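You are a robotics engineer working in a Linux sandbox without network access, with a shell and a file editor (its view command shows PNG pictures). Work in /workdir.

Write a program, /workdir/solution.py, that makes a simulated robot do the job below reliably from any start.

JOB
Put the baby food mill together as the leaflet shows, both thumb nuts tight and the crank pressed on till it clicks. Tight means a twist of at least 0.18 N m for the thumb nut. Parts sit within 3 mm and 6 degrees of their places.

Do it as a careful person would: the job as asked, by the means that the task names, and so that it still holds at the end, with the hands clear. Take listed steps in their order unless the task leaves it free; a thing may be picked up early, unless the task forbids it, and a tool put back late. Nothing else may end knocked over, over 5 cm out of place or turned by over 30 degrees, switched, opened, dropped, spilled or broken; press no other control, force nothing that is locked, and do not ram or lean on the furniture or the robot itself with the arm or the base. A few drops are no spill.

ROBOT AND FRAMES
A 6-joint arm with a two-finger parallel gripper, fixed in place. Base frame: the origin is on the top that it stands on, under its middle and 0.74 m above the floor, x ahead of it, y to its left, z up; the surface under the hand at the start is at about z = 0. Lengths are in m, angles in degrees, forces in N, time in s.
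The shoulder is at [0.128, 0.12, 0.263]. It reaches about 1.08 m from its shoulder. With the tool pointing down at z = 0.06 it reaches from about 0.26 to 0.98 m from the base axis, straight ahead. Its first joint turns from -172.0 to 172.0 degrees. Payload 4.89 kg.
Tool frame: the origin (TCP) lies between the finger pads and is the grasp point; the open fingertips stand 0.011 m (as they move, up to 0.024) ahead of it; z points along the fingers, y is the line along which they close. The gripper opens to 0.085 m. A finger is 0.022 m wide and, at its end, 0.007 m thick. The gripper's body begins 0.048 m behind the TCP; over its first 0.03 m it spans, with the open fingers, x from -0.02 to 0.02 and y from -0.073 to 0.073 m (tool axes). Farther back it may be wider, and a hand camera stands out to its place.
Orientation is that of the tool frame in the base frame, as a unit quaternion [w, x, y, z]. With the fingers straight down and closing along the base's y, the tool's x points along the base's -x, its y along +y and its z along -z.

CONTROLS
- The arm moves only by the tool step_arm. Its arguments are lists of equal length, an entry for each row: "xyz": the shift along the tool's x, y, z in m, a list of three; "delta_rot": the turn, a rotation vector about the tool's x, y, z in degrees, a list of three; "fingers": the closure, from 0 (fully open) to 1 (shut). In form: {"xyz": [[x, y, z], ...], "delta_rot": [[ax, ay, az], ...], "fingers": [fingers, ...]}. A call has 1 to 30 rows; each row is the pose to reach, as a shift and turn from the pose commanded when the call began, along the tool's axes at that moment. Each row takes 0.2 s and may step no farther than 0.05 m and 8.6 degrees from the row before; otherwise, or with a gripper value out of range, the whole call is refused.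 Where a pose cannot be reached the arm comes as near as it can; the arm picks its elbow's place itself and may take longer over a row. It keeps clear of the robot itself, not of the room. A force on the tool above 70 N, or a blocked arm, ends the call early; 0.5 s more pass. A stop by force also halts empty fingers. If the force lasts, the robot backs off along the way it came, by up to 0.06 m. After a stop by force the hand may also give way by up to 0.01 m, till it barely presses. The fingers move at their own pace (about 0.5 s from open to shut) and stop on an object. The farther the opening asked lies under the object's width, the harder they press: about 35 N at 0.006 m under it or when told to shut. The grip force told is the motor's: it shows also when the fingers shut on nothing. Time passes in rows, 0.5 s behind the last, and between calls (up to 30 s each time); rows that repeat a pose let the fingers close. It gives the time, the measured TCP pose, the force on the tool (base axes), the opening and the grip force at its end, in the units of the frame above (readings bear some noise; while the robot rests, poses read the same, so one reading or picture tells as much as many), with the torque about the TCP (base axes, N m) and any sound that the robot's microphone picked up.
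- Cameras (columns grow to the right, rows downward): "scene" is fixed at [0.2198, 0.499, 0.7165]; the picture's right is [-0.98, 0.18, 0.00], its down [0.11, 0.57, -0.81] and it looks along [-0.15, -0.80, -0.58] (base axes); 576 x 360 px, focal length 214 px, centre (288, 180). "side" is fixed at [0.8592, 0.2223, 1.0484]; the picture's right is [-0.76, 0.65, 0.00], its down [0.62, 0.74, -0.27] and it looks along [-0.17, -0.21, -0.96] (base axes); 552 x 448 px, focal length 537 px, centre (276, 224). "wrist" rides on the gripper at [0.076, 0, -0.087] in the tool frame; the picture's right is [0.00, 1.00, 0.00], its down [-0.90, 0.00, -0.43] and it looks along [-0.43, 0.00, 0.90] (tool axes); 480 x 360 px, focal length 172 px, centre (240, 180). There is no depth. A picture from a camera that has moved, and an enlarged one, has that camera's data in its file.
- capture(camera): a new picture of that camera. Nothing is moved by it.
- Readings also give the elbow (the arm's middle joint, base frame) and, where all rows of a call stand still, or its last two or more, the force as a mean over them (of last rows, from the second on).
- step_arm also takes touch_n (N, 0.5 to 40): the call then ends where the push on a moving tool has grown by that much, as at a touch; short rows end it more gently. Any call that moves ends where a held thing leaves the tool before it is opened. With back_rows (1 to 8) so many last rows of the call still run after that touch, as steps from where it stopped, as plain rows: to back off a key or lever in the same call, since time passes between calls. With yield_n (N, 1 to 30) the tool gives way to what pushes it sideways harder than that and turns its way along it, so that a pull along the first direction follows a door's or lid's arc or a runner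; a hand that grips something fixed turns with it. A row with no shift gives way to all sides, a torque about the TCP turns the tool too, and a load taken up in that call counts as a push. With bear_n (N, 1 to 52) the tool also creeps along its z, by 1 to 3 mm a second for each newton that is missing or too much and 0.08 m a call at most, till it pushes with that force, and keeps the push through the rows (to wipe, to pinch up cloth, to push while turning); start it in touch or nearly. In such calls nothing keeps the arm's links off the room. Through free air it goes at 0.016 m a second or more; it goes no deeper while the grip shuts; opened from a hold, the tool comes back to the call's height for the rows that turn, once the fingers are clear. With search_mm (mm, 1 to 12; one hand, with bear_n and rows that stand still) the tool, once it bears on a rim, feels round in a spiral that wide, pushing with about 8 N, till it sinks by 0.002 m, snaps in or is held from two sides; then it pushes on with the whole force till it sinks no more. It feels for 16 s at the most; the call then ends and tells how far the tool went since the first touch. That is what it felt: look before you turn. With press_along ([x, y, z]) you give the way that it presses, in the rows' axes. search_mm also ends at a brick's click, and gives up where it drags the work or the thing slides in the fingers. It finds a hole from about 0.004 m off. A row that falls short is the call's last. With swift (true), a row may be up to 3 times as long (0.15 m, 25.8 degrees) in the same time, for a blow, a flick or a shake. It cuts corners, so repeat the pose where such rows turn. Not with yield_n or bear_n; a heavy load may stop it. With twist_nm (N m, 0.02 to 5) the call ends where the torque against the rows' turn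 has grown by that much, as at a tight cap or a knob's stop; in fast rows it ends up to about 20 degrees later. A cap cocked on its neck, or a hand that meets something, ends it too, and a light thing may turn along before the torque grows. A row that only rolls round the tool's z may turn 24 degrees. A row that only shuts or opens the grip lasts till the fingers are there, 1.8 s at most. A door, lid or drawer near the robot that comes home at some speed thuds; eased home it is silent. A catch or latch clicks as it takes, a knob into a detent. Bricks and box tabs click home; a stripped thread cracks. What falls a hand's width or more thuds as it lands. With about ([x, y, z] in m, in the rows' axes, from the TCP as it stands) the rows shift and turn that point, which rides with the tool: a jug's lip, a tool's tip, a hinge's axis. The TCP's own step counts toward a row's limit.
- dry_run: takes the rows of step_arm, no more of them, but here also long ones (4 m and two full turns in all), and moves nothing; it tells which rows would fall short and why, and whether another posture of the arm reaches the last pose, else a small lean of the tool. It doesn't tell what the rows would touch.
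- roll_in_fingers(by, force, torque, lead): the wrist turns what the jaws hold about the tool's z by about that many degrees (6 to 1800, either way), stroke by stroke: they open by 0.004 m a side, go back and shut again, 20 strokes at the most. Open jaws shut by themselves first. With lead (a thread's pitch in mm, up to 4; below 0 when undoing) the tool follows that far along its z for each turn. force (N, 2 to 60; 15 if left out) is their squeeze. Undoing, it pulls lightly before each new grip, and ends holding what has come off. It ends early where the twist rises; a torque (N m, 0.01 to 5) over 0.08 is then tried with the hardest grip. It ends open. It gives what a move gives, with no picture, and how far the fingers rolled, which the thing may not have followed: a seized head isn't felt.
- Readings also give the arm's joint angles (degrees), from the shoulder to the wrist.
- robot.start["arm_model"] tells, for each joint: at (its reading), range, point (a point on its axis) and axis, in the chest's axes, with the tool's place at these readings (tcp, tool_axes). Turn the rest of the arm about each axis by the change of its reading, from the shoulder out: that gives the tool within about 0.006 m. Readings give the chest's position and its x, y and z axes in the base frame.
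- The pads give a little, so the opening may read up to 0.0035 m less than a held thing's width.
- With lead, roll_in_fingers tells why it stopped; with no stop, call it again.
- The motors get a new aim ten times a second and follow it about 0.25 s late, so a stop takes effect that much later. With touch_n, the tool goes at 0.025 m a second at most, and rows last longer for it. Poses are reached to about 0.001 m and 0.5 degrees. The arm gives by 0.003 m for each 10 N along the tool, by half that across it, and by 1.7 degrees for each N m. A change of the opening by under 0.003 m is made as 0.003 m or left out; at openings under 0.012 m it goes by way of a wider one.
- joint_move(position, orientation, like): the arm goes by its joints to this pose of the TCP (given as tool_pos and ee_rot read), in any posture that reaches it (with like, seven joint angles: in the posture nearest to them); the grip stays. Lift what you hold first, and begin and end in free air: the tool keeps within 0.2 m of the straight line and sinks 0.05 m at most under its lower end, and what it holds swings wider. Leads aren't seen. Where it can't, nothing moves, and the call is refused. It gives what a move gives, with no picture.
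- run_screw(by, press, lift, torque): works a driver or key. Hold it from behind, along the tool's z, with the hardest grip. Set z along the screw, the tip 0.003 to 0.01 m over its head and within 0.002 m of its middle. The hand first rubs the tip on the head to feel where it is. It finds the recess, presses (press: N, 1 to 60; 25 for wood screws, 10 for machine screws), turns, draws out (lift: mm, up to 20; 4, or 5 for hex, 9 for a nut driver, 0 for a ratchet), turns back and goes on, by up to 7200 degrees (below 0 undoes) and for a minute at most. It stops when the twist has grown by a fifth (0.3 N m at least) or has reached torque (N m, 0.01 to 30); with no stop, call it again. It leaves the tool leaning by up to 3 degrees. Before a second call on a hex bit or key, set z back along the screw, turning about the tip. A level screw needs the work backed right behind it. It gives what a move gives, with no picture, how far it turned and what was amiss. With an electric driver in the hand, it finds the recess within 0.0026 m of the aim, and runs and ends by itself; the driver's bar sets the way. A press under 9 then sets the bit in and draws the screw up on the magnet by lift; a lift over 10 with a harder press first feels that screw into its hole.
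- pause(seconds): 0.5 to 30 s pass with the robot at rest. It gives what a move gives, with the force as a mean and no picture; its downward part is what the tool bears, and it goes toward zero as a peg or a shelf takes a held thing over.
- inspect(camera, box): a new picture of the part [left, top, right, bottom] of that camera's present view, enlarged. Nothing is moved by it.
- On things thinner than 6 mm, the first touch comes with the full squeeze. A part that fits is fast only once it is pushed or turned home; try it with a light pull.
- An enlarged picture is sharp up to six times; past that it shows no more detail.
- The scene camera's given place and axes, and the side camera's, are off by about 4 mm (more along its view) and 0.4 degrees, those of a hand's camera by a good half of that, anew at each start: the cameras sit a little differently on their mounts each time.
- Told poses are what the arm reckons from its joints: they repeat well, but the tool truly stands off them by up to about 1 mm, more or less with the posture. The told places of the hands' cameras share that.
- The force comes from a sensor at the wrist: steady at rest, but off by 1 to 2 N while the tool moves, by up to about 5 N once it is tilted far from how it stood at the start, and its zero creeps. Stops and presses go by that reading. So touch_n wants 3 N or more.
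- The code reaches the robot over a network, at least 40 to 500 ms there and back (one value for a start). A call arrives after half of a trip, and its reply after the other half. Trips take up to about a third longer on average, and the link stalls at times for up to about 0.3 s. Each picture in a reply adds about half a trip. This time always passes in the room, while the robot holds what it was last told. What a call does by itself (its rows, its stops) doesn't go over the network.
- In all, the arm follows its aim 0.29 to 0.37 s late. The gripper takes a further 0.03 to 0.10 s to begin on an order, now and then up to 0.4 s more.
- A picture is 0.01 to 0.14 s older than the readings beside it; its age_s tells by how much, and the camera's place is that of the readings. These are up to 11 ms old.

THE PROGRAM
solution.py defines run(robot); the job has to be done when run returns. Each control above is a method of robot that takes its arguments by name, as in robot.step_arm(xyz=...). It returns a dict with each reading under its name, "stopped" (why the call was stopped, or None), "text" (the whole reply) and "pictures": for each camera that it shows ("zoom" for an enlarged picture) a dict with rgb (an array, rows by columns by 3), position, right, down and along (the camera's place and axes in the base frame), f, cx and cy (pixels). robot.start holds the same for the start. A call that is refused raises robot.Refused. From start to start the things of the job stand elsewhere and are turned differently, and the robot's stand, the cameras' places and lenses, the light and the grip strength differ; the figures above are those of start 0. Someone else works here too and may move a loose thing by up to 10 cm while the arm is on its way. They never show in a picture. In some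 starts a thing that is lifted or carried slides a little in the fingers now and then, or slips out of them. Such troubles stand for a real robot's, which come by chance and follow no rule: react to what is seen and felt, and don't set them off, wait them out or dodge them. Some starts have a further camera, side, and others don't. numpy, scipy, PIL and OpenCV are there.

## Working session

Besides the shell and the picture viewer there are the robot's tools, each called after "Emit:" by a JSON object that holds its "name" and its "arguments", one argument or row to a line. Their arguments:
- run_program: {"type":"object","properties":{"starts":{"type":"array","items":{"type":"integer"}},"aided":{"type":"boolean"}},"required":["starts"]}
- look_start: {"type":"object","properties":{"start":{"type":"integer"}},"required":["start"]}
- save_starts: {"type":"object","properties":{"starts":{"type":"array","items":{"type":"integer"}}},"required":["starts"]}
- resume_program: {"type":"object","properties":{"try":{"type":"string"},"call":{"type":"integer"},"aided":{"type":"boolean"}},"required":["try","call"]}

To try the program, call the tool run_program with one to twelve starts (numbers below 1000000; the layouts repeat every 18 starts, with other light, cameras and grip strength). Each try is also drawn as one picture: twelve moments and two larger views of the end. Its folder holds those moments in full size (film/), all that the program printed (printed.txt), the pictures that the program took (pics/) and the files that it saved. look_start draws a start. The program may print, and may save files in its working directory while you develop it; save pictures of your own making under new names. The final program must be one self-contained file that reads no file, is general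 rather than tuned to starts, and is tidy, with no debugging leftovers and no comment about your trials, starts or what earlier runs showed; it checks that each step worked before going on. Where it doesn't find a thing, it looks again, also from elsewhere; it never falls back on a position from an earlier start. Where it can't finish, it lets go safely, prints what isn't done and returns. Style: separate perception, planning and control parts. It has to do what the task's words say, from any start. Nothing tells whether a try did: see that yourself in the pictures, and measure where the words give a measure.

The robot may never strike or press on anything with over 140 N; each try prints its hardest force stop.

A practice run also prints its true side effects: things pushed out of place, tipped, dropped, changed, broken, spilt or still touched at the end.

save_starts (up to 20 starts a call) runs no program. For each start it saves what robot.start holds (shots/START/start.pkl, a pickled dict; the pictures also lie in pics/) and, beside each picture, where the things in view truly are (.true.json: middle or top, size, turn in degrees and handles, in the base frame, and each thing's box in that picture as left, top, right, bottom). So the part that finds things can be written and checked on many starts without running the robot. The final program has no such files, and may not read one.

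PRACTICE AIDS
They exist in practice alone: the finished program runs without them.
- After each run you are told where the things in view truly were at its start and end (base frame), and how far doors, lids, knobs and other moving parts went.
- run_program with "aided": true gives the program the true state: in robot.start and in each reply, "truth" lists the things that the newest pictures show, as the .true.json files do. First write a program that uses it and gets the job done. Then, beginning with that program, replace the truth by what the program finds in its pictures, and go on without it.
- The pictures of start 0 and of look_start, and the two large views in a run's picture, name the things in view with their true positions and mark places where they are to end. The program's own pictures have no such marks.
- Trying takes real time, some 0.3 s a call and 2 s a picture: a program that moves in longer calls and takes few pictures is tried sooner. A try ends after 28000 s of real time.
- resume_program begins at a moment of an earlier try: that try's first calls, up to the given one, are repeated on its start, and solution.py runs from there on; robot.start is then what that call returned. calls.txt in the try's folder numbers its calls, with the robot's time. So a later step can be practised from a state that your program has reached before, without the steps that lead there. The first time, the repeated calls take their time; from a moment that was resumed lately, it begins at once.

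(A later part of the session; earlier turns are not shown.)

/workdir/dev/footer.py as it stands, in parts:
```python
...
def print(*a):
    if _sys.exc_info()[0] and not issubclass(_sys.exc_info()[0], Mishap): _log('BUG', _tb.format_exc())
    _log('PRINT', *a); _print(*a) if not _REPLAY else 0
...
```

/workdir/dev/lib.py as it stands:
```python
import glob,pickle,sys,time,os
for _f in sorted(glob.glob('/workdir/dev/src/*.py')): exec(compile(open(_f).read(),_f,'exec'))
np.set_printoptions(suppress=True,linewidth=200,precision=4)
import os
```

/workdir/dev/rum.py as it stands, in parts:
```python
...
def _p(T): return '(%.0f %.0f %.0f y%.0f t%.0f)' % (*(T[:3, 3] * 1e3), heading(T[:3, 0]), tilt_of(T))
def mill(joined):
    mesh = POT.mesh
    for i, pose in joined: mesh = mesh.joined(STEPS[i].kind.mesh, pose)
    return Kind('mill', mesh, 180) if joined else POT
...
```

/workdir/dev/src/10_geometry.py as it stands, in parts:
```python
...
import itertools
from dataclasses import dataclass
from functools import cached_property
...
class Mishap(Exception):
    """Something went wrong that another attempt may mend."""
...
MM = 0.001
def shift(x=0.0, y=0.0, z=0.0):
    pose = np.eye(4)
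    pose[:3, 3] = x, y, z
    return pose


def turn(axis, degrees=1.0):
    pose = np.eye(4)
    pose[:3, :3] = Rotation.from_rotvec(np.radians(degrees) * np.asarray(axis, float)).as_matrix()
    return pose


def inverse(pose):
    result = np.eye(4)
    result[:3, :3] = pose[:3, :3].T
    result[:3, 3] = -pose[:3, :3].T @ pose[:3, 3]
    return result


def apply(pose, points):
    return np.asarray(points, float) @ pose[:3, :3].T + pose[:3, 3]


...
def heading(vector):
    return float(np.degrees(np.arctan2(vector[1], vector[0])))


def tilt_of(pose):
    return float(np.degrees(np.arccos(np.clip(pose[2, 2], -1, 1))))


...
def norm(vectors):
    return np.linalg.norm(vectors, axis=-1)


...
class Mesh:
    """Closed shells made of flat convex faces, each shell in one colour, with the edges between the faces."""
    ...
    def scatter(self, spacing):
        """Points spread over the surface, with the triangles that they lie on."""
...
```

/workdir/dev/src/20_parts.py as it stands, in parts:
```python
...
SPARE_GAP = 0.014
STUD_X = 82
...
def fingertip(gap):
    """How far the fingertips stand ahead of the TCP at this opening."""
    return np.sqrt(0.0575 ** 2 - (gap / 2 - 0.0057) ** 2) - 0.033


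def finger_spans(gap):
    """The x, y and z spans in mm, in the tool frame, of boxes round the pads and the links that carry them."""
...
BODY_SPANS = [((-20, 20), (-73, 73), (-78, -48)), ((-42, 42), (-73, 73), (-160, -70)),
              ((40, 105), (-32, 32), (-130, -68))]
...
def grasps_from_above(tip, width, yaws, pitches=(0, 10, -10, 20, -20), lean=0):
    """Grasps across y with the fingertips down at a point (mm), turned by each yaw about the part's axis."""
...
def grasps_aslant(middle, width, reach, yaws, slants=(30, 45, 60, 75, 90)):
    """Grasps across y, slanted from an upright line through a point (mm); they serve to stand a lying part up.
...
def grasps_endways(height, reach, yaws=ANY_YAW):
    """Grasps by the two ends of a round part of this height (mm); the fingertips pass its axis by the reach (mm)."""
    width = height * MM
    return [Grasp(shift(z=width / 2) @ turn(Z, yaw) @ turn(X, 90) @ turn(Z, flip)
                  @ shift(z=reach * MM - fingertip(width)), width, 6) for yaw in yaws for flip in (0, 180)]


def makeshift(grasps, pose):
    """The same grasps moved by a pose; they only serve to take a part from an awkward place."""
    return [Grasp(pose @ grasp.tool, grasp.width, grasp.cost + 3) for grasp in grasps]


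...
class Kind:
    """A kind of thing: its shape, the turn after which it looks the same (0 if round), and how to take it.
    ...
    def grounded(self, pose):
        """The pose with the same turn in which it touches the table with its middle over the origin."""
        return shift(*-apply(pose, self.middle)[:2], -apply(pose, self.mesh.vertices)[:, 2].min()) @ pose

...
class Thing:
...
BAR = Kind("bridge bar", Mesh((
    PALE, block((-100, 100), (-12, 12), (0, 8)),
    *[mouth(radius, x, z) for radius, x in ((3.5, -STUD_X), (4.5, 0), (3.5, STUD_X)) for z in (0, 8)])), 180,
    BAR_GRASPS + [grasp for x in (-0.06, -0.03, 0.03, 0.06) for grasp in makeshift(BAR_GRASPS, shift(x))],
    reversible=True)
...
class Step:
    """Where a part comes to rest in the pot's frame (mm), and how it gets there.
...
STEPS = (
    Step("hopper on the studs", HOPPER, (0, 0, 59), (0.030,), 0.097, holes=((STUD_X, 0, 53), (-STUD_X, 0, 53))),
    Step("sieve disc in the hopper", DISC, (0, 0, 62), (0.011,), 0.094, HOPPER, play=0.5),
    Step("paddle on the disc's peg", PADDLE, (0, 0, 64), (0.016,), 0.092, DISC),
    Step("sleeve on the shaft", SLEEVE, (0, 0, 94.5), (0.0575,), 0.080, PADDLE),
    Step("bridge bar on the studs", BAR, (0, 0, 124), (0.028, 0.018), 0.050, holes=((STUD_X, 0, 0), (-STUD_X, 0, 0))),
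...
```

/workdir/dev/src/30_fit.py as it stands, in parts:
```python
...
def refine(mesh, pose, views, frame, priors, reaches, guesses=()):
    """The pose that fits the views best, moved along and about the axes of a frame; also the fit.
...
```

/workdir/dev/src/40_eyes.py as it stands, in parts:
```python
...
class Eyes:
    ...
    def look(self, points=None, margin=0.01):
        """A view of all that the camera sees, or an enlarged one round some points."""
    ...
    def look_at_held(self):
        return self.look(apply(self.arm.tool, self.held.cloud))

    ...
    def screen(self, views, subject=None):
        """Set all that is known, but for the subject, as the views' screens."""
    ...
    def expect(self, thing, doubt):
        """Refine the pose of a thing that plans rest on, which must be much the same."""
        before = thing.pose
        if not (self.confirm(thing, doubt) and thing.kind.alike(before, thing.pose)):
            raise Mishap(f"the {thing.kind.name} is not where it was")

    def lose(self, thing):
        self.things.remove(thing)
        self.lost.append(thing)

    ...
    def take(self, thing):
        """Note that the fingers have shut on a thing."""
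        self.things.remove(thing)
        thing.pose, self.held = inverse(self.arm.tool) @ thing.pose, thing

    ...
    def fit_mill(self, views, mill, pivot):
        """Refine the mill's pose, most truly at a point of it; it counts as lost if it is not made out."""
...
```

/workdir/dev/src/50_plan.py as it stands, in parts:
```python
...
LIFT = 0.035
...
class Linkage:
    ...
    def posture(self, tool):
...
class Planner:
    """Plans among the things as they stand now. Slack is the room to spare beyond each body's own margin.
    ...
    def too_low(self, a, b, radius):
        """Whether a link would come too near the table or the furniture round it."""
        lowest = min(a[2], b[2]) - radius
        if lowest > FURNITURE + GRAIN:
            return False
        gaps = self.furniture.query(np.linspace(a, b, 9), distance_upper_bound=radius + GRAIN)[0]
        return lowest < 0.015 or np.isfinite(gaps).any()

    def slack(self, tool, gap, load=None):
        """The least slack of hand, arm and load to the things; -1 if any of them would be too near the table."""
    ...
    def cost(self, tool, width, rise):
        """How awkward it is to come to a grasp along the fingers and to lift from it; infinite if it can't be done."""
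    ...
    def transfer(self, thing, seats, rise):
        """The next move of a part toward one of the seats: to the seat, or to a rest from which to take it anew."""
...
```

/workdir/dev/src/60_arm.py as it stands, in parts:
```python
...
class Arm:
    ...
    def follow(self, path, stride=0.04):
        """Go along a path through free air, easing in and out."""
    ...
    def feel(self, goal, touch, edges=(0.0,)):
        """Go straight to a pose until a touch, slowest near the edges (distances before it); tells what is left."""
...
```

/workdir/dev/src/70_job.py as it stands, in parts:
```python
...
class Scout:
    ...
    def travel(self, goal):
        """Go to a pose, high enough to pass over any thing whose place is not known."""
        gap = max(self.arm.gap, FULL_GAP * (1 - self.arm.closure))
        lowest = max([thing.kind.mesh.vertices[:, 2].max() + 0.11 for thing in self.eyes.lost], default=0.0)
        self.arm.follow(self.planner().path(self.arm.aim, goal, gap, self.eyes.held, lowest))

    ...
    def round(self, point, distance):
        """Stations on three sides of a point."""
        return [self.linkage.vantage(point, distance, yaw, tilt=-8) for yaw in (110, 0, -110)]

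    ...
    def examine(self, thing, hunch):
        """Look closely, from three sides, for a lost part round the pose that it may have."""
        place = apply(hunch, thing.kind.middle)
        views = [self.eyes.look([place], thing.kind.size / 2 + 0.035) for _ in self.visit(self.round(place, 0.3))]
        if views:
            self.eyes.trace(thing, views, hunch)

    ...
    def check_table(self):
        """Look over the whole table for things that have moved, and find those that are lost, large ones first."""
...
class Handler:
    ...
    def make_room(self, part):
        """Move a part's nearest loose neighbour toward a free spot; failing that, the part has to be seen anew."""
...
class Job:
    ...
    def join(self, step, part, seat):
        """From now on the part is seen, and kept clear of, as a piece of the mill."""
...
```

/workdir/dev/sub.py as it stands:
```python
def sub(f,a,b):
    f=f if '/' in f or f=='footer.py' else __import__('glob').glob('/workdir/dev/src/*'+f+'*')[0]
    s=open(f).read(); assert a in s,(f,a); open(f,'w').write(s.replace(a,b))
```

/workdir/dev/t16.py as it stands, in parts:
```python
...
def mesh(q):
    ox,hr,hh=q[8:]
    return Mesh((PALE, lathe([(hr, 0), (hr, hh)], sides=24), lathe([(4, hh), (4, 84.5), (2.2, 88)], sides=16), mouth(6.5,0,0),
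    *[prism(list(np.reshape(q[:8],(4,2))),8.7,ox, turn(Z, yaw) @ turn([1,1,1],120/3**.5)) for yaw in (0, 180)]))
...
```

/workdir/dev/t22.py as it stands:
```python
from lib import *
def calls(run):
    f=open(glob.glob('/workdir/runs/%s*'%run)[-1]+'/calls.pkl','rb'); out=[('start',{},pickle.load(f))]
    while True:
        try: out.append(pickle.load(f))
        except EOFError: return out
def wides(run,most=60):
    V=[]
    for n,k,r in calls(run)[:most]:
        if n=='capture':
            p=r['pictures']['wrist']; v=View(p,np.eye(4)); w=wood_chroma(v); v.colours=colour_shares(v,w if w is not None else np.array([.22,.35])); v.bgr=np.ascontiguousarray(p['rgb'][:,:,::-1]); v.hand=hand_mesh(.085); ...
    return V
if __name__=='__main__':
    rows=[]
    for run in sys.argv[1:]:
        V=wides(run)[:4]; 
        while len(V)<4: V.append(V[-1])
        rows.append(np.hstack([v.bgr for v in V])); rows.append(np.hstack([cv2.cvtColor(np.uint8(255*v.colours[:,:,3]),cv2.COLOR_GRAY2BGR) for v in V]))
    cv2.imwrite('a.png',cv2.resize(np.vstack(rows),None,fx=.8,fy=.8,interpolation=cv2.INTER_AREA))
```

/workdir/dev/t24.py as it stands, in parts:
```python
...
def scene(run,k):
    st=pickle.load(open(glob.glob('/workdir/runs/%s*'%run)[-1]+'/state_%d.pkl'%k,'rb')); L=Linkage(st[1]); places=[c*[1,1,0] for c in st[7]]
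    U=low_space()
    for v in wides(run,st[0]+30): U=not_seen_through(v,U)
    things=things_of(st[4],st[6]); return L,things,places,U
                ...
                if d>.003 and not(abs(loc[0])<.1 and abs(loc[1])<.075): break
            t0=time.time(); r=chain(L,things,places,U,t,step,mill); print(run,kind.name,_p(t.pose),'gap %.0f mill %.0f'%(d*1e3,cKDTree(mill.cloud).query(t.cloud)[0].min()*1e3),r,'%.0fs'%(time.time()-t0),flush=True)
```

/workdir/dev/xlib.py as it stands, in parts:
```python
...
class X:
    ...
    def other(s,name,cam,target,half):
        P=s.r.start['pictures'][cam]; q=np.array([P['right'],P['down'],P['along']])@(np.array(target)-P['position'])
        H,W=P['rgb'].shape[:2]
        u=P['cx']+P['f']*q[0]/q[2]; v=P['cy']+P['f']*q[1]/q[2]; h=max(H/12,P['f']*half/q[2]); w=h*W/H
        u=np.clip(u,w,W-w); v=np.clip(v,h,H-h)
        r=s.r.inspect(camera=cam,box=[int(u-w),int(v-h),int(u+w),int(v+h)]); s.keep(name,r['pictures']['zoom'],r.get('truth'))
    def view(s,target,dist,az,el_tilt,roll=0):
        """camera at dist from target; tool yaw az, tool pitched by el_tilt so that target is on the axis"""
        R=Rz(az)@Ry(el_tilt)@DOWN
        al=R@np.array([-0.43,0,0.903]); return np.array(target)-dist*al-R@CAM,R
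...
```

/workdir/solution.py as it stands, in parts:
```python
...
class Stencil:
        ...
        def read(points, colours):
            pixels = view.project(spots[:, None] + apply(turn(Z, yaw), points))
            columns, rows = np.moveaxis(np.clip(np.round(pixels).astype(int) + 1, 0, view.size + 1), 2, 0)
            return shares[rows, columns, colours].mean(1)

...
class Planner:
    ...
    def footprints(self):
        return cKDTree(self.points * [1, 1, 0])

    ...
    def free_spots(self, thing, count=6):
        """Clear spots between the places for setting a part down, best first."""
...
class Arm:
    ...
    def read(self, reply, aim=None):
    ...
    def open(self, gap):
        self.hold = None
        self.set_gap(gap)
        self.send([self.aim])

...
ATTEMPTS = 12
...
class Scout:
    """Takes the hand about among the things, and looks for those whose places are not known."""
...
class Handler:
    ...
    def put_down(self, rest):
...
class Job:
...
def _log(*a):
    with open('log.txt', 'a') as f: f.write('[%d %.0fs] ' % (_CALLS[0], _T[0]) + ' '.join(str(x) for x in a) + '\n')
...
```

```bash
cd /workdir/dev && cp -r src o/src_031 && cat sub.py && cat > e.py <<'E'
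from sub import sub
# A: the mill may hide the held part
sub('eyes','''        for view in self.screen(views, self.held):
            view.screens = view.screens[:1]
        pads =''','''        pads =''')
sub('eyes','''        pose, fit = refine(mesh, pose, views, pads, [0.0015''','''        pose, fit = refine(mesh, pose, self.screen(views, self.held), pads, [0.0015''')
# B: look past the bar
sub('parts','''    rise it is above the whole mill. Fastening it takes it down by the travel. Its play is the share of an offset,
    as seen, that it may truly have.
''','''    rise it is above the whole mill. Fastening it takes it down by the travel. Its play is the share of an offset,
    as seen, that it may truly have. A blind step's part hides its pins from the camera.
''')
sub('parts','''    play: float = 0.25
''','''    play: float = 0.25
    blind: bool = False
''')
sub('parts','''    Step("bridge bar on the studs", BAR, (0, 0, 124), (0.028, 0.018), 0.050, holes=((STUD_X, 0, 0), (-STUD_X, 0, 0))),
''','''    Step("bridge bar on the studs", BAR, (0, 0, 124), (0.028, 0.018), 0.050, holes=((STUD_X, 0, 0), (-STUD_X, 0, 0)),
         blind=True),
''')
sub('job','''    def sight(self, step, seat):
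        """Make out the held part and the mill in the same pictures."""
        views = [self.eyes.look(self.mill.cloud), self.eyes.look_at_held()]
''','''    def peek(self):
        """Views of the mill with the held part moved out of the way, to one side and then to the other."""
        start, views = self.arm.aim, []
        for side in (-0.03, 0.03):
            self.arm.follow([shift(z=0.01) @ start, shift(z=0.01) @ start @ shift(y=side)], 0.015)
            views.append(self.eyes.look(self.mill.cloud))
        self.arm.follow([shift(z=0.01) @ start, start], 0.015)
        return views

    def sight(self, step, seat):
        """Make out the held part and the mill in the same pictures."""
        peeks = self.peek() if step.blind else []
        views = [self.eyes.look(self.mill.cloud), self.eyes.look_at_held()]
''')
sub('job','''self.eyes.fit_mill(views, self.mill, seat[:3, 3])
        if self.scout.planner().slack''','''self.eyes.fit_mill(views + peeks, self.mill, seat[:3, 3])
        if self.scout.planner().slack''')
# C
sub('job','lag=0.002 * (rise > 0))','lag=0.002 if rise > 0 else 0.001)')
# D, H
sub('job','''        self.width = 0.0

    def pick(self, thing, grasp):
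        self.width = grasp.width
''','''        self.grasp = None
        self.failures = collections.Counter()

    @property
    def width(self):
        return self.grasp.width

    def pick(self, thing, grasp):
        self.grasp = grasp
''')
sub('job','''        if self.arm.feel(thing.pose @ grasp.tool, 5) > 0.003:
            raise Mishap(f"the fingers met something on their way to the {thing.kind.name}")
''','''        if self.arm.feel(thing.pose @ grasp.tool, 5) > 0.003:
            self.give_up(thing, f"the fingers met something on their way to the {thing.kind.name}")
''')
sub('job','''            raise Mishap(f"the fingers missed the {thing.kind.name}")
        self.eyes.take(thing)
        self.arm.follow([shift(z=LIFT) @ self.arm.aim], 0.015)
''','''            self.give_up(thing, f"the fingers missed the {thing.kind.name}")
        self.eyes.take(thing)
        self.arm.follow([shift(z=LIFT) @ self.arm.aim], 0.015)

    def give_up(self, thing, why):
        """The grasp has failed, so the part is to be seen anew and taken otherwise."""
        self.failures[self.grasp] += 1
        self.eyes.lose(thing)
        raise Mishap(why)
''')
sub('job','''        thing.pose = rest
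        self.eyes.expect(thing, 0.006)
''','''        thing.pose = rest
        if thing.kind.rests_in(rest):
            return self.eyes.expect(thing, 0.006)
        self.eyes.lose(thing)
        self.scout.examine(thing, rest)
        if thing in self.eyes.lost:
            raise Mishap(f"the {thing.kind.name} can't be made out where it was set down")
''')
sub('job','''            move = self.scout.planner(part).transfer(part, goals, rise)
            if move is None:
                self.make_room(part)
                continue
''','''            move = self.scout.planner(part).transfer(part, goals, rise, self.failures)
            if move is None:
                self.make_room(part, goals, rise)
                continue
''')
sub('job','''    def make_room(self, part):
        """Move a part's nearest loose neighbour toward a free spot; failing that, the part has to be seen anew."""
        for thing in self.eyes.neighbours(part):
            planner = self.scout.planner(thing)
            for rests in itertools.islice(planner.rests(thing), 2):
                move = planner.transfer(thing, rests, LIFT)
''','''    def make_room(self, part, goals, rise):
        """Move a part's nearest loose neighbour toward a free spot; if that is no help, it has to be seen anew."""
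        neighbours = self.eyes.neighbours(part)
        helps = self.scout.planner(part, *neighbours).transfer(part, goals, rise, self.failures)
        for thing in neighbours if helps else ():
            planner = self.scout.planner(thing)
            for rests in itertools.islice(planner.rests(thing), 2):
                move = planner.transfer(thing, rests, LIFT, self.failures)
''')
sub('job','''    def planner(self, but=None):
        things = [thing for thing in self.eyes.things if thing is not but]
''','''    def planner(self, *but):
        things = [thing for thing in self.eyes.things if thing not in but]
''')
sub('job','''        if self.eyes.held and self.arm.hold is not None:
            self.scout.check_table()
''','''        if self.eyes.held and self.arm.hold is not None:
            self.failures[self.grasp] += 1
            self.scout.check_table()
''')
sub('plan','''    def transfer(self, thing, seats, rise):
        """The next move of a part toward one of the seats: to the seat, or to a rest from which to take it anew."""
        grasps, guises = thing.kind.grasps, thing.kind.guises(thing.pose)
        own = np.array([grasp.cost for grasp in grasps])
''','''    def transfer(self, thing, seats, rise, failures):
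        """The next move of a part toward one of the seats: to the seat, or to a rest from which to take it anew.

        A grasp costs more for each time that it has failed.
        """
        grasps, guises = thing.kind.grasps, thing.kind.guises(thing.pose)
        own = np.array([grasp.cost + failures[grasp] for grasp in grasps])
''')
# F
sub('plan','''            costs = [self.cost(rest @ inverse(held.pose), width, LIFT) + tilt_of(rest) / 10 for rest in rests]
''','''            costs = [self.cost(shift(z=0.004) @ rest @ inverse(held.pose), width, LIFT) + tilt_of(rest) / 10
                     for rest in rests]
''')
# G
sub('plan','''        """For one free spot after another, the poses in which a part can be set down; at last, also as it lies now."""
        choices = thing.kind.rests, thing.kind.rests + [thing.kind.grounded(thing.pose)]
''','''        """For one free spot after another, the poses in which a part can be set down.

        At last they come again with those in which it leans, or lies as it does now.
        """
        kind = thing.kind
        choices = kind.rests, kind.rests + [kind.grounded(pose) for pose in (*kind.leans, thing.pose)]
''')
sub('plan','apply(pose, thing.kind.cloud) * [1, 1, 0])[0].min() > ELBOW','apply(pose, kind.cloud) * [1, 1, 0])[0].min() > ELBOW')
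sub('parts','''    Tumbles are the turns that lay it down in other ways; marks are points at which it is printed in green.
    A reversible thing is the same either way up; a finned one is round but for two lugs or blades.
''','''    Tumbles are the turns that lay it down in other ways, and leans those from which it rights itself. Marks are
    points at which it is printed in green. A reversible thing is the same either way up; a finned one is round but
    for two lugs or blades.
''')
sub('parts','''    tumbles: tuple = ()
''','''    tumbles: tuple = ()
    leans: tuple = ()
''')
sub('parts','''        return [self.grounded(pose) for pose in (np.eye(4), *self.tumbles)]
''','''        return [self.grounded(pose) for pose in (np.eye(4), *self.tumbles)]

    def rests_in(self, pose):
        return any(norm(pose[2, :3] - rest[2, :3]) < 0.02 for rest in self.rests)
''')
sub('parts','''HOPPER = Kind("hopper", Mesh(''','''WALL_GRASPS = grasps_from_above((0, 58, 46), 2.7, range(-45, 46, 15), (0, 10, -10), lean=-20)
WALL_GRASPS += makeshift(grasps_from_above((0, 58, 46), 2.7, range(-60, 61, 15), (28, -28, 42, -42), -20), np.eye(4))
EAR_GRASPS = grasps_aslant((90, 0, 62), 26, 16, [0], (15, 30, 45, 60, 75, 90))
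EAR_GRASPS += grasps_aslant((90, 0, 48), 26, 16, [0], (105, 120, 135))
EAR_GRASPS += makeshift(grasps_endways(12, 10, range(0, 181, 30)), shift(0.088, 0, 0.053))
HOPPER = Kind("hopper", Mesh(''')
sub('parts','''    grasps_from_above((0, 58, 46), 2.7, [base + yaw for base in (0, 180) for yaw in range(-45, 46, 15)],
                      (0, 10, -10), lean=-20), finned=True)
''','''    [replace(grasp, tool=turn(Z, yaw) @ grasp.tool) for yaw in (0, 180) for grasp in WALL_GRASPS + EAR_GRASPS],
    leans=(turn(Y, 60), turn(Y, -60)), finned=True)
''')
E
python e.py; head -30 src/10_geometry.py; sed -i 's/^from dataclasses import dataclass$/from dataclasses import dataclass, replace/' src/10_geometry.py
cat > t34.py <<'E'
from lib import *
P=HOPPER.mesh.scatter(0.001)[0]
for i,g in enumerate(WALL_GRASPS+EAR_GRASPS):
    out=[]
    for gap,back in((g.width+SPARE_GAP,0),(g.width+SPARE_GAP,.015),(g.width+SPARE_GAP,.03),(g.width,0)):
        sp=np.array(finger_spans(gap)+BODY_SPANS)*MM; c,h=sp.mean(2),np.ptp(sp,axis=2)/2
        loc=apply(inverse(g.tool@shift(z=-back)),P); d=np.abs(loc[:,None]-c)-h
        s=np.where((d<0).all(2),d.max(2),norm(np.maximum(d,0))).min(0)
        out.append(s.min() if gap>g.width else np.delete(s,[0,3]).min())
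    loc=apply(inverse(g.tool),P); tip=fingertip(g.width); m=(np.abs(loc[:,0])<.011)&(loc[:,2]<tip)&(loc[:,2]>tip-.036)&(np.abs(loc[:,1])<g.width/2+.008)
    if i>=42 and(min(out)<.003 or i>=len(WALL_GRASPS) and i%2==0 or i<50): print(i,'dir',np.round(g.tool[:3,2],2),'clear',np.round(np.array(out)*1e3,1),'width %.1f off %.1f n %d'%(np.ptp(loc[m,1])*1e3,(loc[m,1].max()+loc[m,1].min())*500,m.sum()))
E
python t34.py | cut -c1-110 | head -70
```

```text
def sub(f,a,b):
    f=f if '/' in f or f=='footer.py' else __import__('glob').glob('/workdir/dev/src/*'+f+'*')[0]
    s=open(f).read(); assert a in s,(f,a); open(f,'w').write(s.replace(a,b))
"""Puts a baby food mill together: hopper, sieve disc, paddle, sleeve, bridge bar, two thumb nuts and crank.

The parts are found with the wrist camera, by their colours and by fitting their edges to its pictures.
"""
import collections
import itertools
from dataclasses import dataclass
from functools import cached_property

import cv2
import numpy as np
from scipy.spatial import ConvexHull, cKDTree
from scipy.spatial.transform import Rotation


class Mishap(Exception):
    """Something went wrong that another attempt may mend."""


class Dropped(Mishap):
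    """The held part has left the fingers."""


# =====================================================================================
# Geometry: a pose is a 4 x 4 matrix; lengths are in m and angles in degrees
# =====================================================================================

X, Y, Z = np.eye(3)
MM = 0.001

42 dir [-0.5   0.26 -0.83] clear [2.6 3.9 5.  1.1] width 5.4 off -1.3 n 1023
43 dir [-0.03 -0.56 -0.83] clear [4.  4.  8.7 4.4] width 5.6 off -1.4 n 1029
44 dir [-0.55  0.45 -0.7 ] clear [-3.1 -0.6 -0.6 -3.5] width 14.8 off 1.9 n 1114
45 dir [ 0.11 -0.71 -0.7 ] clear [2.3 2.3 4.8 0.6] width 7.0 off -2.1 n 1051
46 dir [-0.03 -0.56 -0.83] clear [4.  4.  8.7 4.4] width 5.6 off 1.4 n 1029
47 dir [-0.5   0.26 -0.83] clear [2.6 3.9 5.  1.1] width 5.4 off 1.3 n 1023
48 dir [ 0.11 -0.71 -0.7 ] clear [2.3 2.3 4.8 0.6] width 7.0 off 2.1 n 1051
49 dir [-0.55  0.45 -0.7 ] clear [-3.1 -0.6 -0.6 -3.5] width 14.8 off -1.9 n 1114
52 dir [-0.65  0.29 -0.7 ] clear [2.3 2.3 4.7 0.5] width 7.0 off -2.1 n 1052
53 dir [ 0.29 -0.65 -0.7 ] clear [2.3 2.3 4.7 0.6] width 7.2 off -2.1 n 1062
56 dir [ 0.29 -0.65 -0.7 ] clear [2.3 2.3 4.7 0.6] width 7.2 off 2.1 n 1062
57 dir [-0.65  0.29 -0.7 ] clear [2.3 2.3 4.7 0.5] width 7.0 off 2.1 n 1052
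60 dir [-0.71  0.11 -0.7 ] clear [2.4 2.4 4.8 0.5] width 6.9 off -2.1 n 1065
61 dir [ 0.45 -0.55 -0.7 ] clear [2.4 2.4 4.7 0.6] width 6.9 off -2.0 n 1039
64 dir [ 0.45 -0.55 -0.7 ] clear [2.4 2.4 4.7 0.6] width 6.9 off 2.0 n 1039
65 dir [-0.71  0.11 -0.7 ] clear [2.4 2.4 4.8 0.5] width 6.9 off 2.1 n 1065
68 dir [-0.71 -0.07 -0.7 ] clear [2.2 2.2 4.7 0.7] width 7.1 off -2.1 n 1035
69 dir [ 0.58 -0.42 -0.7 ] clear [2.4 2.4 4.8 0.5] width 7.1 off -2.1 n 982
72 dir [ 0.58 -0.42 -0.7 ] clear [2.4 2.4 4.8 0.5] width 7.1 off 2.1 n 982
73 dir [-0.71 -0.07 -0.7 ] clear [2.2 2.2 4.7 0.7] width 7.1 off 2.1 n 1035
76 dir [-0.67 -0.25 -0.7 ] clear [2.3 2.3 4.7 0.4] width 6.9 off -2.0 n 976
77 dir [ 0.67 -0.25 -0.7 ] clear [2.4 2.4 4.8 0.7] width 6.8 off -2.0 n 983
80 dir [ 0.67 -0.25 -0.7 ] clear [2.4 2.4 4.8 0.7] width 6.8 off 2.0 n 983
81 dir [-0.67 -0.25 -0.7 ] clear [2.3 2.3 4.7 0.4] width 6.9 off 2.0 n 976
84 dir [-0.58 -0.42 -0.7 ] clear [2.4 2.4 4.7 0.8] width 7.1 off -2.1 n 983
85 dir [ 0.71 -0.07 -0.7 ] clear [2.2 2.2 4.8 0.6] width 7.1 off -2.1 n 1023
88 dir [ 0.71 -0.07 -0.7 ] clear [2.2 2.2 4.8 0.6] width 7.1 off 2.1 n 1023
89 dir [-0.58 -0.42 -0.7 ] clear [2.4 2.4 4.7 0.8] width 7.1 off 2.1 n 983
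92 dir [-0.45 -0.55 -0.7 ] clear [2.4 2.4 4.7 0.7] width 7.0 off -2.1 n 1023
93 dir [ 0.71  0.11 -0.7 ] clear [2.2 2.2 4.8 0.7] width 7.0 off -2.1 n 1057
96 dir [ 0.71  0.11 -0.7 ] clear [2.2 2.2 4.8 0.7] width 7.0 off 2.1 n 1057
97 dir [-0.45 -0.55 -0.7 ] clear [2.4 2.4 4.7 0.7] width 7.0 off 2.1 n 1023
100 dir [-0.29 -0.65 -0.7 ] clear [2.4 2.4 4.8 0.4] width 7.0 off -2.1 n 1050
101 dir [ 0.65  0.29 -0.7 ] clear [2.2 2.2 4.7 0.5] width 7.0 off -2.1 n 1043
104 dir [ 0.65  0.29 -0.7 ] clear [2.2 2.2 4.7 0.5] width 7.0 off 2.1 n 1043
105 dir [-0.29 -0.65 -0.7 ] clear [2.4 2.4 4.8 0.4] width 7.0 off 2.1 n 1050
107 dir [ 0.5   0.26 -0.83] clear [2.6 3.9 5.1 1.2] width 5.5 off -1.3 n 1024
108 dir [-0.11 -0.71 -0.7 ] clear [2.2 2.2 4.8 0.7] width 7.1 off -2.1 n 1047
109 dir [ 0.55  0.45 -0.7 ] clear [-2.9 -0.7 -0.6 -3.5] width 14.6 off 2.0 n 1105
110 dir [ 0.5   0.26 -0.83] clear [2.6 3.9 5.1 1.2] width 5.5 off 1.3 n 1024
112 dir [ 0.55  0.45 -0.7 ] clear [-2.9 -0.7 -0.6 -3.5] width 14.6 off -2.0 n 1105
113 dir [-0.11 -0.71 -0.7 ] clear [2.2 2.2 4.8 0.7] width 7.1 off 2.1 n 1047
114 dir [-0.26  0.   -0.97] clear [ 7.   7.  15.7 10.8] width 26.0 off 0.0 n 1593
116 dir [-0.5   0.   -0.87] clear [ 7.   7.  13.5  8.4] width 26.0 off 0.0 n 1601
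118 dir [-0.71  0.   -0.71] clear [ 7.   7.  12.   6.7] width 26.0 off 0.0 n 1713
120 dir [-0.87  0.   -0.5 ] clear [ 7.   7.  10.6  5. ] width 26.0 off 0.0 n 1837
122 dir [-0.97  0.   -0.26] clear [7.  7.  9.1 3.2] width 26.0 off 0.0 n 2032
124 dir [-1.  0. -0.] clear [7.  7.  7.8 2. ] width 26.0 off 0.0 n 2447
125 dir [-1.  0. -0.] clear [7.  7.  7.8 2. ] width 26.0 off 0.0 n 2447
126 dir [-0.97  0.    0.26] clear [ 7.   7.  10.5  4.9] width 26.0 off 0.0 n 970
128 dir [-0.87  0.    0.5 ] clear [ 7.   7.  13.8  8.8] width 26.0 off 0.0 n 829
130 dir [-0.71  0.    0.71] clear [ 7.   7.1 16.9 12.2] width 26.0 off 0.0 n 774
132 dir [ 0. -1.  0.] clear [ 7.   7.  10.2  5.4] width 12.0 off 0.0 n 1276
134 dir [ 0.5  -0.87  0.  ] clear [-9.  -2.1 -0.  -9. ] width 12.0 off 0.0 n 1443
135 dir [ 0.5  -0.87  0.  ] clear [-27.3 -12.9  -0.  -27.3] width 12.0 off -0.0 n 1443
136 dir [ 0.87 -0.5   0.  ] clear [-41.5 -32.9 -22.9 -41.5] width 16.3 off -2.2 n 1925
137 dir [ 0.87 -0.5   0.  ] clear [-41.5 -32.9 -28.9 -41.5] width 16.3 off 2.2 n 1925
138 dir [ 1. -0.  0.] clear [-38. -42. -42. -38.] width 12.0 off 0.0 n 2069
139 dir [ 1. -0.  0.] clear [-38. -42. -42. -38.] width 12.0 off 0.0 n 2069
140 dir [0.87 0.5  0.  ] clear [-41.3 -32.7 -29.  -41.3] width 15.5 off -1.8 n 1925
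141 dir [0.87 0.5  0.  ] clear [-41.3 -32.7 -22.8 -41.3] width 15.5 off 1.8 n 1925
142 dir [0.5  0.87 0.  ] clear [-27.4 -12.8  -0.  -27.4] width 12.0 off 0.0 n 1443
143 dir [0.5  0.87 0.  ] clear [-9.2 -2.  -0.  -9.2] width 12.0 off 0.0 n 1443
144 dir [0. 1. 0.] clear [ 7.   7.  10.2  5.4] width 12.0 off 0.0 n 1277
```

```bash
cd /workdir/dev && cat > e.py <<'E'
from sub import sub
sub('parts','''makeshift(grasps_from_above((0, 58, 46), 2.7, range(-60, 61, 15), (28, -28, 42, -42), -20), np.eye(4))''','''makeshift(grasps_from_above((0, 58.5, 51), 5, range(-52, 53, 13), (28, -28, 42, -42), -20), np.eye(4))''')
sub('parts','range(0, 181, 30)), shift(0.088','range(180, 361, 30)), shift(0.088')
E
python e.py; sed -i 's/min(out)<.003 or i>=len(WALL_GRASPS) and i%2==0 or i<50/min(out)<.003 or i>=132 and i%2==0 or i<46/' t34.py; python t34.py | cut -c1-110 | head -30
cat > t35.py <<'E'
# random landings of the hopper: python t35.py n RUN...
from t24 import *
def chain(L,things,places,U,t,step,mill):
    seats=[mill.pose@shift(*np.array(step.seat)*MM)@turn(Z,y) for y in step.yaws]; out=[]; pose=t.pose
    for i in range(6):
        m=Planner(L,things,places+[t.middle*[1,1,0]],U).transfer(Thing(t.kind,pose),seats,step.clear,collections.Counter())
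        if not m: return out+['NO']
        out.append('w%.0f s%.0f>t%.0f s%.0f'%(m.grasp.width*1e3,180-tilt_of(m.start@m.grasp.tool),tilt_of(m.goal),180-tilt_of(m.goal@m.grasp.tool))); pose=m.goal
        if abs(tilt_of(pose)-60)<1: pose=shift(*pose[:2,3])@turn(Z,heading(pose[:3,1])-90)
        if m.final: return out
    return out+['LOOP']
g=np.random.default_rng(int(sys.argv[2][-2:].replace('t','')))
for run in sys.argv[2:]:
    L,things,places,U=scene(run,0); step=STEPS[0]; kind=HOPPER; mill=[x for x in things if x.kind.name in('mill','pot')][0]
    part=[x for x in things if x.kind is kind][0]; things.remove(part)
    for i in range(int(sys.argv[1])):
        rest=kind.grounded(turn(X,180) if i%3==2 else turn(X,74.2)@turn(Z,g.choice([-42,42,g.uniform(-42,42)])))
        while True:
            c=part.middle+(mill.middle-part.middle)*g.uniform(0,1.1)+g.normal(0,.05,3); t=Thing(kind,shift(*c[:2])@turn(Z,g.uniform(0,360))@rest)
            d=min(cKDTree(x.cloud).query(t.cloud)[0].min() for x in things)
            loc=apply(inverse(mill.pose),t.middle)
            if d>.003 and not(abs(loc[0])<.15 and abs(loc[1])<.13): break
        t0=time.time(); r=chain(L,things,places,U,t,step,mill); print(run[9:],_p(t.pose),'gap %.0f'%(d*1e3),' | '.join(r),'%.0fs'%(time.time()-t0),flush=True)
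E
(timeout 500 python t35.py 6 031_start239 031_start280 > o/a.txt 2>&1 &  timeout 500 python t35.py 6 031_start301 031_start320 > o/b.txt 2>&1; wait); cat o/a.txt o/b.txt | cut -c1-150
```

```text
42 dir [-0.53  0.18 -0.83] clear [ 6.9  6.9 14.2  9.5] width 4.7 off 0.3 n 718
43 dir [ 0.05 -0.56 -0.83] clear [ 6.9  6.9 14.2  9.6] width 4.8 off 0.2 n 735
44 dir [-0.61  0.37 -0.7 ] clear [ 5.6  5.8 10.2  5.3] width 5.7 off -0.2 n 672
45 dir [ 0.21 -0.68 -0.7 ] clear [ 5.9  5.9 10.2  5.3] width 5.7 off -0.2 n 695
124 dir [-1.  0. -0.] clear [7.  7.  7.8 2. ] width 26.0 off 0.0 n 2447
125 dir [-1.  0. -0.] clear [7.  7.  7.8 2. ] width 26.0 off 0.0 n 2447
132 dir [0. 1. 0.] clear [ 7.   7.  10.2  5.4] width 12.0 off 0.0 n 1277
134 dir [-0.5   0.87  0.  ] clear [7.  7.  7.4 2. ] width 12.0 off 0.0 n 1420
135 dir [-0.5   0.87  0.  ] clear [7.  7.  7.4 2. ] width 12.0 off 0.0 n 1420
136 dir [-0.87  0.5   0.  ] clear [7.  7.  7.3 2. ] width 12.0 off 0.0 n 1456
137 dir [-0.87  0.5   0.  ] clear [7.  7.  7.3 2. ] width 12.0 off -0.0 n 1456
138 dir [-1.  0.  0.] clear [7.  7.  9.5 4.5] width 12.0 off 0.0 n 1335
140 dir [-0.87 -0.5   0.  ] clear [7.  7.  7.4 2. ] width 12.0 off -0.0 n 1472
141 dir [-0.87 -0.5   0.  ] clear [7.  7.  7.4 2. ] width 12.0 off 0.0 n 1472
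142 dir [-0.5  -0.87  0.  ] clear [7.  7.  7.6 2. ] width 12.0 off 0.0 n 1428
143 dir [-0.5  -0.87  0.  ] clear [7.  7.  7.6 2. ] width 12.0 off -0.0 n 1428
144 dir [-0. -1.  0.] clear [ 7.   7.  10.2  5.4] width 12.0 off 0.0 n 1276
Traceback (most recent call last):
  File "/workdir/dev/t35.py", line 23, in <module>
    t0=time.time(); r=chain(L,things,places,U,t,step,mill); print(run[9:],_p(t.pose),'gap %.0f'%(d*1e3),' | '.join(r),'%.0fs'%(time.time()-t0),flush=T
                                                                          ^^
NameError: name '_p' is not defined. Did you mean: 'np'?
Traceback (most recent call last):
  File "/workdir/dev/t35.py", line 23, in <module>
    t0=time.time(); r=chain(L,things,places,U,t,step,mill); print(run[9:],_p(t.pose),'gap %.0f'%(d*1e3),' | '.join(r),'%.0fs'%(time.time()-t0),flush=T
                                                                          ^^
NameError: name '_p' is not defined. Did you mean: 'np'?
```

```bash
cd /workdir/dev && sed -i 's/^from t24 import \*/from t24 import *\nfrom rum import _p/' t35.py; (timeout 550 python t35.py 6 031_start239 031_start280 > o/a.txt 2>&1 &  timeout 550 python t35.py 6 031_start301 031_start320 > o/b.txt 2>&1; wait); cat o/a.txt o/b.txt | cut -c1-150
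```

```text
239 (849 -142 61 y41 t74) gap 13 w26 s46>t74 s46 | w3 s57>t0 s20 9s
239 (987 -76 61 y5 t74) gap 58 w3 s60>t0 s20 0s
239 (982 -98 65 y7 t180) gap 62 NO 0s
239 (936 -118 61 y-40 t74) gap 21 w26 s56>t0 s30 | w3 s20>t0 s20 3s
239 (915 -135 61 y19 t74) gap 32 w26 s50>t0 s45 | w3 s20>t0 s20 4s
239 (967 -126 65 y2 t180) gap 37 NO 0s
280 (954 -140 61 y-86 t74) gap 6 w3 s55>t0 s20 1s
280 (1094 -130 61 y-102 t74) gap 94 w3 s54>t0 s20 1s
280 (971 -124 65 y-1 t180) gap 25 NO 0s
280 (935 -120 46 y4 t74) gap 25 w5 s59>t0 s34 | w3 s20>t0 s20 3s
280 (896 -143 46 y142 t74) gap 11 w5 s60>t0 s34 | w3 s20>t0 s20 3s
280 (978 -126 65 y-62 t180) gap 44 NO 0s
301 (903 -102 46 y69 t74) gap 53 w12 s16>t74 s16 | w3 s57>t0 s20 12s
301 (953 -181 46 y-37 t74) gap 38 w3 s54>t0 s20 1s
301 (925 -156 65 y102 t180) gap 22 NO 13s
301 (1007 -158 46 y-133 t74) gap 77 w3 s54>t0 s20 1s
301 (921 -61 61 y-156 t74) gap 37 w3 s57>t0 s20 1s
301 (1022 -219 65 y-169 t180) gap 67 NO 0s
320 (876 -102 61 y113 t74) gap 55 w26 s46>t60 s15 | w3 s20>t0 s20 10s
320 (906 -201 61 y149 t74) gap 21 w3 s57>t0 s20 0s
320 (942 -90 65 y-159 t180) gap 22 NO 0s
320 (1009 -176 61 y-107 t74) gap 49 w3 s55>t0 s20 1s
320 (794 -30 61 y-103 t74) gap 9 w3 s54>t0 s20 1s
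320 (976 -63 65 y-160 t180) gap 66 NO 0s
```

```bash
cd /workdir/dev && cat > t36.py <<'E'
from t24 import *
L,things,places,U=scene('031_start239',0); things=[x for x in things if x.kind is not HOPPER]
P=Planner(L,things,places,U)
for yaw in (7,60,100,140):
  pose=shift(.96,-.11)@turn(Z,yaw)@HOPPER.grounded(turn(X,180))
  for g in HOPPER.grasps:
    tool=pose@g.tool; s=180-tilt_of(tool)
    if s<63:
        p=L.posture(tool); sp=np.array(finger_spans(g.width+SPARE_GAP)+BODY_SPANS)*MM; c,h=sp.mean(2),np.ptp(sp,axis=2)/2
        low=(apply(tool,c)[:,2]-h@np.abs(tool[2,:3]))*1e3
        if low[8]>0: print(yaw,'s%.0f'%s,'cost %.1f'%P.cost(tool,g.width,LIFT),'str %.2f roll %.0f sw %.0f'%(p.stretch,p.roll,p.swerve),'slack %.3f'%P.slack(tool,g.width+SPARE_GAP),'low',np.round(low[[0,1,2,6,7]],1),'limb',[int(1e3*(min(a[2],b[2])-r)) for a,b,r in p.limbs[3:]],[bool(P.too_low(*l)) for l in p.limbs[3:]].count(True))
E
python t36.py | cut -c1-170
```

```text
7 s60 cost inf str 1.41 roll -9 sw 14 slack -1.000 low [ 2.6 14.  15.9 30.2 22.1] limb [183, 182, 96, 41] 2
7 s45 cost inf str 1.33 roll 168 sw 12 slack -1.000 low [ 2.4 20.1 25.7 46.  46. ] limb [217, 218, 149, 71] 2
7 s45 cost inf str 1.33 roll -12 sw 12 slack -1.000 low [ 2.4 20.1 25.7 46.  46. ] limb [217, 218, 149, 71] 2
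7 s60 cost inf str 0.70 roll 162 sw 29 slack -1.000 low [ 2.6 14.  15.9 30.2 22.1] limb [15, 14, -2, 41] 2
7 s45 cost inf str 0.70 roll -24 sw 22 slack -1.000 low [ 2.4 20.1 25.7 46.  46. ] limb [85, 84, 71, 71] 0
7 s45 cost inf str 0.70 roll 156 sw 22 slack -0.038 low [ 2.4 20.1 25.7 46.  46. ] limb [85, 84, 71, 71] 0
60 s60 cost inf str 1.21 roll -39 sw 48 slack -1.000 low [ 2.6 14.  15.9 30.2 22.1] limb [164, 163, 96, 41] 4
60 s45 cost inf str 1.16 roll 129 sw 38 slack -1.000 low [ 2.4 20.1 25.7 46.  46. ] limb [194, 193, 149, 71] 3
60 s45 cost inf str 1.16 roll -51 sw 38 slack -1.000 low [ 2.4 20.1 25.7 46.  46. ] limb [194, 193, 149, 71] 3
60 s60 cost inf str 0.90 roll 78 sw 59 slack -1.000 low [ 2.6 14.  15.9 30.2 22.1] limb [115, 114, 96, 41] 2
60 s45 cost inf str 0.89 roll -95 sw 45 slack -1.000 low [ 2.4 20.1 25.7 46.  46. ] limb [156, 155, 149, 71] 2
60 s45 cost inf str 0.89 roll 85 sw 45 slack -1.000 low [ 2.4 20.1 25.7 46.  46. ] limb [156, 155, 149, 71] 2
100 s60 cost inf str 0.94 roll -102 sw 59 slack -1.000 low [ 2.6 14.  15.9 30.2 22.1] limb [79, 78, 75, 41] 2
100 s45 cost inf str 0.93 roll 78 sw 44 slack -1.000 low [ 2.4 20.1 25.7 46.  46. ] limb [135, 134, 131, 71] 2
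100 s45 cost inf str 0.93 roll -102 sw 44 slack -1.000 low [ 2.4 20.1 25.7 46.  46. ] limb [135, 134, 131, 71] 2
100 s60 cost inf str 1.18 roll 30 sw 41 slack -1.000 low [ 2.6 14.  15.9 30.2 22.1] limb [172, 171, 96, 41] 4
100 s45 cost inf str 1.13 roll -139 sw 33 slack -1.000 low [ 2.4 20.1 25.7 46.  46. ] limb [203, 202, 149, 71] 2
100 s45 cost inf str 1.13 roll 41 sw 33 slack -1.000 low [ 2.4 20.1 25.7 46.  46. ] limb [203, 202, 149, 71] 2
140 s60 cost inf str 0.77 roll -160 sw 31 slack -1.000 low [ 2.6 14.  15.9 30.2 22.1] limb [16, 15, -1, 41] 1
140 s45 cost inf str 0.76 roll 26 sw 23 slack -1.000 low [ 2.4 20.1 25.7 46.  46. ] limb [86, 85, 72, 71] 0
140 s45 cost inf str 0.76 roll -154 sw 23 slack -0.033 low [ 2.4 20.1 25.7 46.  46. ] limb [86, 85, 72, 71] 0
140 s60 cost inf str 1.37 roll 9 sw 16 slack -1.000 low [ 2.6 14.  15.9 30.2 22.1] limb [183, 182, 96, 41] 2
140 s45 cost inf str 1.30 roll -166 sw 13 slack -1.000 low [ 2.4 20.1 25.7 46.  46. ] limb [217, 218, 149, 71] 0
140 s45 cost inf str 1.30 roll 14 sw 13 slack -0.012 low [ 2.4 20.1 25.7 46.  46. ] limb [217, 218, 149, 71] 0
```

```bash
cd /workdir/dev && cat > e.py <<'E'
from sub import sub
sub('parts','(105, 120, 135))\nEAR','(105, 120, 135, 150, 162))\nEAR')
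sub('parts','leans=(turn(Y, 60), turn(Y, -60)), finned=True)','leans=[turn(Y, angle) for angle in (60, -60, 88, -88)], finned=True)')
E
python e.py; sed -i 's/i>=132 and i%2==0 or i<46/i>=130 and i<136 and i%2==0/' t34.py; python t34.py | cut -c1-110
sed -i 's/if abs(tilt_of(pose)-60)<1:/if min(abs(tilt_of(pose)-60),abs(tilt_of(pose)-88))<1:/; s/if i%3==2 else/if i%3==2 or os.environ.get("OV") else/' t35.py
(OV=1 timeout 550 python t35.py 3 031_start239 031_start280 > o/a.txt 2>&1 &  OV=1 timeout 550 python t35.py 3 031_start301 031_start320 > o/b.txt 2>&1; wait); cat o/a.txt o/b.txt | cut -c1-170
```

```text
124 dir [-1.  0. -0.] clear [7.  7.  7.8 2. ] width 26.0 off 0.0 n 2447
125 dir [-1.  0. -0.] clear [7.  7.  7.8 2. ] width 26.0 off 0.0 n 2447
130 dir [-0.71  0.    0.71] clear [ 7.   7.1 16.9 12.2] width 26.0 off 0.0 n 774
132 dir [-0.5   0.    0.87] clear [ 7.   8.2 19.8 15.2] width 26.0 off 0.0 n 839
134 dir [-0.31  0.    0.95] clear [ 7.   9.8 22.3 17.6] width 26.0 off 0.0 n 859
138 dir [-0.5   0.87  0.  ] clear [7.  7.  7.4 2. ] width 12.0 off 0.0 n 1420
139 dir [-0.5   0.87  0.  ] clear [7.  7.  7.4 2. ] width 12.0 off 0.0 n 1420
140 dir [-0.87  0.5   0.  ] clear [7.  7.  7.3 2. ] width 12.0 off 0.0 n 1456
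141 dir [-0.87  0.5   0.  ] clear [7.  7.  7.3 2. ] width 12.0 off -0.0 n 1456
144 dir [-0.87 -0.5   0.  ] clear [7.  7.  7.4 2. ] width 12.0 off -0.0 n 1472
145 dir [-0.87 -0.5   0.  ] clear [7.  7.  7.4 2. ] width 12.0 off 0.0 n 1472
146 dir [-0.5  -0.87  0.  ] clear [7.  7.  7.6 2. ] width 12.0 off 0.0 n 1428
147 dir [-0.5  -0.87  0.  ] clear [7.  7.  7.6 2. ] width 12.0 off -0.0 n 1428
239 (1031 -66 65 y-126 t180) gap 107 w26 s30>t88 s62 | w3 s20>t0 s20 11s
239 (966 -44 65 y21 t180) gap 40 w26 s30>t88 s62 | w3 s20>t0 s20 9s
239 (930 -27 65 y-46 t180) gap 15 w26 s30>t88 s62 | w3 s20>t0 s20 10s
280 (986 -176 65 y2 t180) gap 17 w26 s30>t88 s62 | w3 s20>t0 s20 6s
280 (980 -38 65 y-137 t180) gap 37 w26 s30>t88 s62 | w3 s20>t0 s20 9s
280 (1003 -161 65 y159 t180) gap 56 w26 s18>t180 s18 | w26 s30>t88 s62 | w3 s20>t0 s20 13s
301 (963 -172 65 y-148 t180) gap 42 w26 s30>t88 s62 | w3 s20>t0 s20 8s
301 (991 -196 65 y-41 t180) gap 62 w26 s30>t88 s62 | w3 s20>t0 s20 9s
301 (967 -204 65 y114 t180) gap 60 w26 s30>t88 s62 | w3 s20>t0 s20 8s
320 (914 -124 65 y164 t180) gap 10 w26 s18>t180 s18 | w26 s30>t88 s62 | w3 s20>t0 s20 15s
320 (995 -2 65 y-70 t180) gap 101 NO 0s
320 (929 -95 65 y139 t180) gap 14 w26 s30>t88 s62 | w3 s20>t0 s20 7s
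```

```bash
cd /workdir/dev && cat > xh.py <<'E'
_ad = Job.do
def _tip(self, step):
    if step is not STEPS[0]: return True
    g = np.random.default_rng(int(abs(_START[0]['tool_pos'][0] * 1e4)))
    part = [t for t in self.eyes.things if t.kind is HOPPER][0]; P = self.scout.planner(part)
    over = _OVER[0] if _OVER else g.random() < .5
    ways = [HOPPER.grounded(turn(Y, s * 112)) for s in (1, -1)] if over else [HOPPER.grounded(turn(X, s * 74) @ turn(Z, r)) for s in (1, -1) for r in (-40, 0, 40)]
    best = []
    for gr in HOPPER.grasps:
        c = P.cost(part.pose @ gr.tool, gr.width, LIFT)
        if np.isfinite(c) and (gr.width > .02 or not over):
            for spot in P.free_spots(part, 2):
                for way in ways:
                    for yaw in range(0, 360, 30):
                        rest = shift(*spot) @ turn(Z, yaw) @ way
                        if tilt_of(rest @ gr.tool) > 117 and (over or g.random() < .1) and P.footprints.query(apply(rest, HOPPER.cloud) * [1, 1, 0])[0].min() > .03:
                            d = P.cost(rest @ gr.tool, gr.width, LIFT)
                            if np.isfinite(d): best.append((c + d + g.random() * 3, len(best), gr, rest))
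    if best:
        _, _, gr, rest = min(best); _log('PRINT tipping', over, _p(rest))
        try:
            self.handler.pick(part, gr); ex = Scout.examine; Scout.examine = lambda *a: None
            self.handler.put_down(rest)
        except Mishap as e: _log('PRINT tipped', e)
        Scout.examine = ex
    else: _log('PRINT no tipping plan', over)
    return _ad(self, step)
Job.do = _tip
_OVER = []; ATTEMPTS = 6
E
cat build.sh; sh build.sh xh.py; python -c "import ast;ast.parse(open('../solution.py').read())"
```

```text
cd /workdir/dev; if [ "$1" = final ]; then for f in src/*.py; do cat $f; [ $f != src/70_job.py ] && echo; done > ../solution.py; else cat src/*.py footer.py $1 > ../solution.py; fi; python -m py_compile ../solution.py; rm -rf ../__pycache__
```

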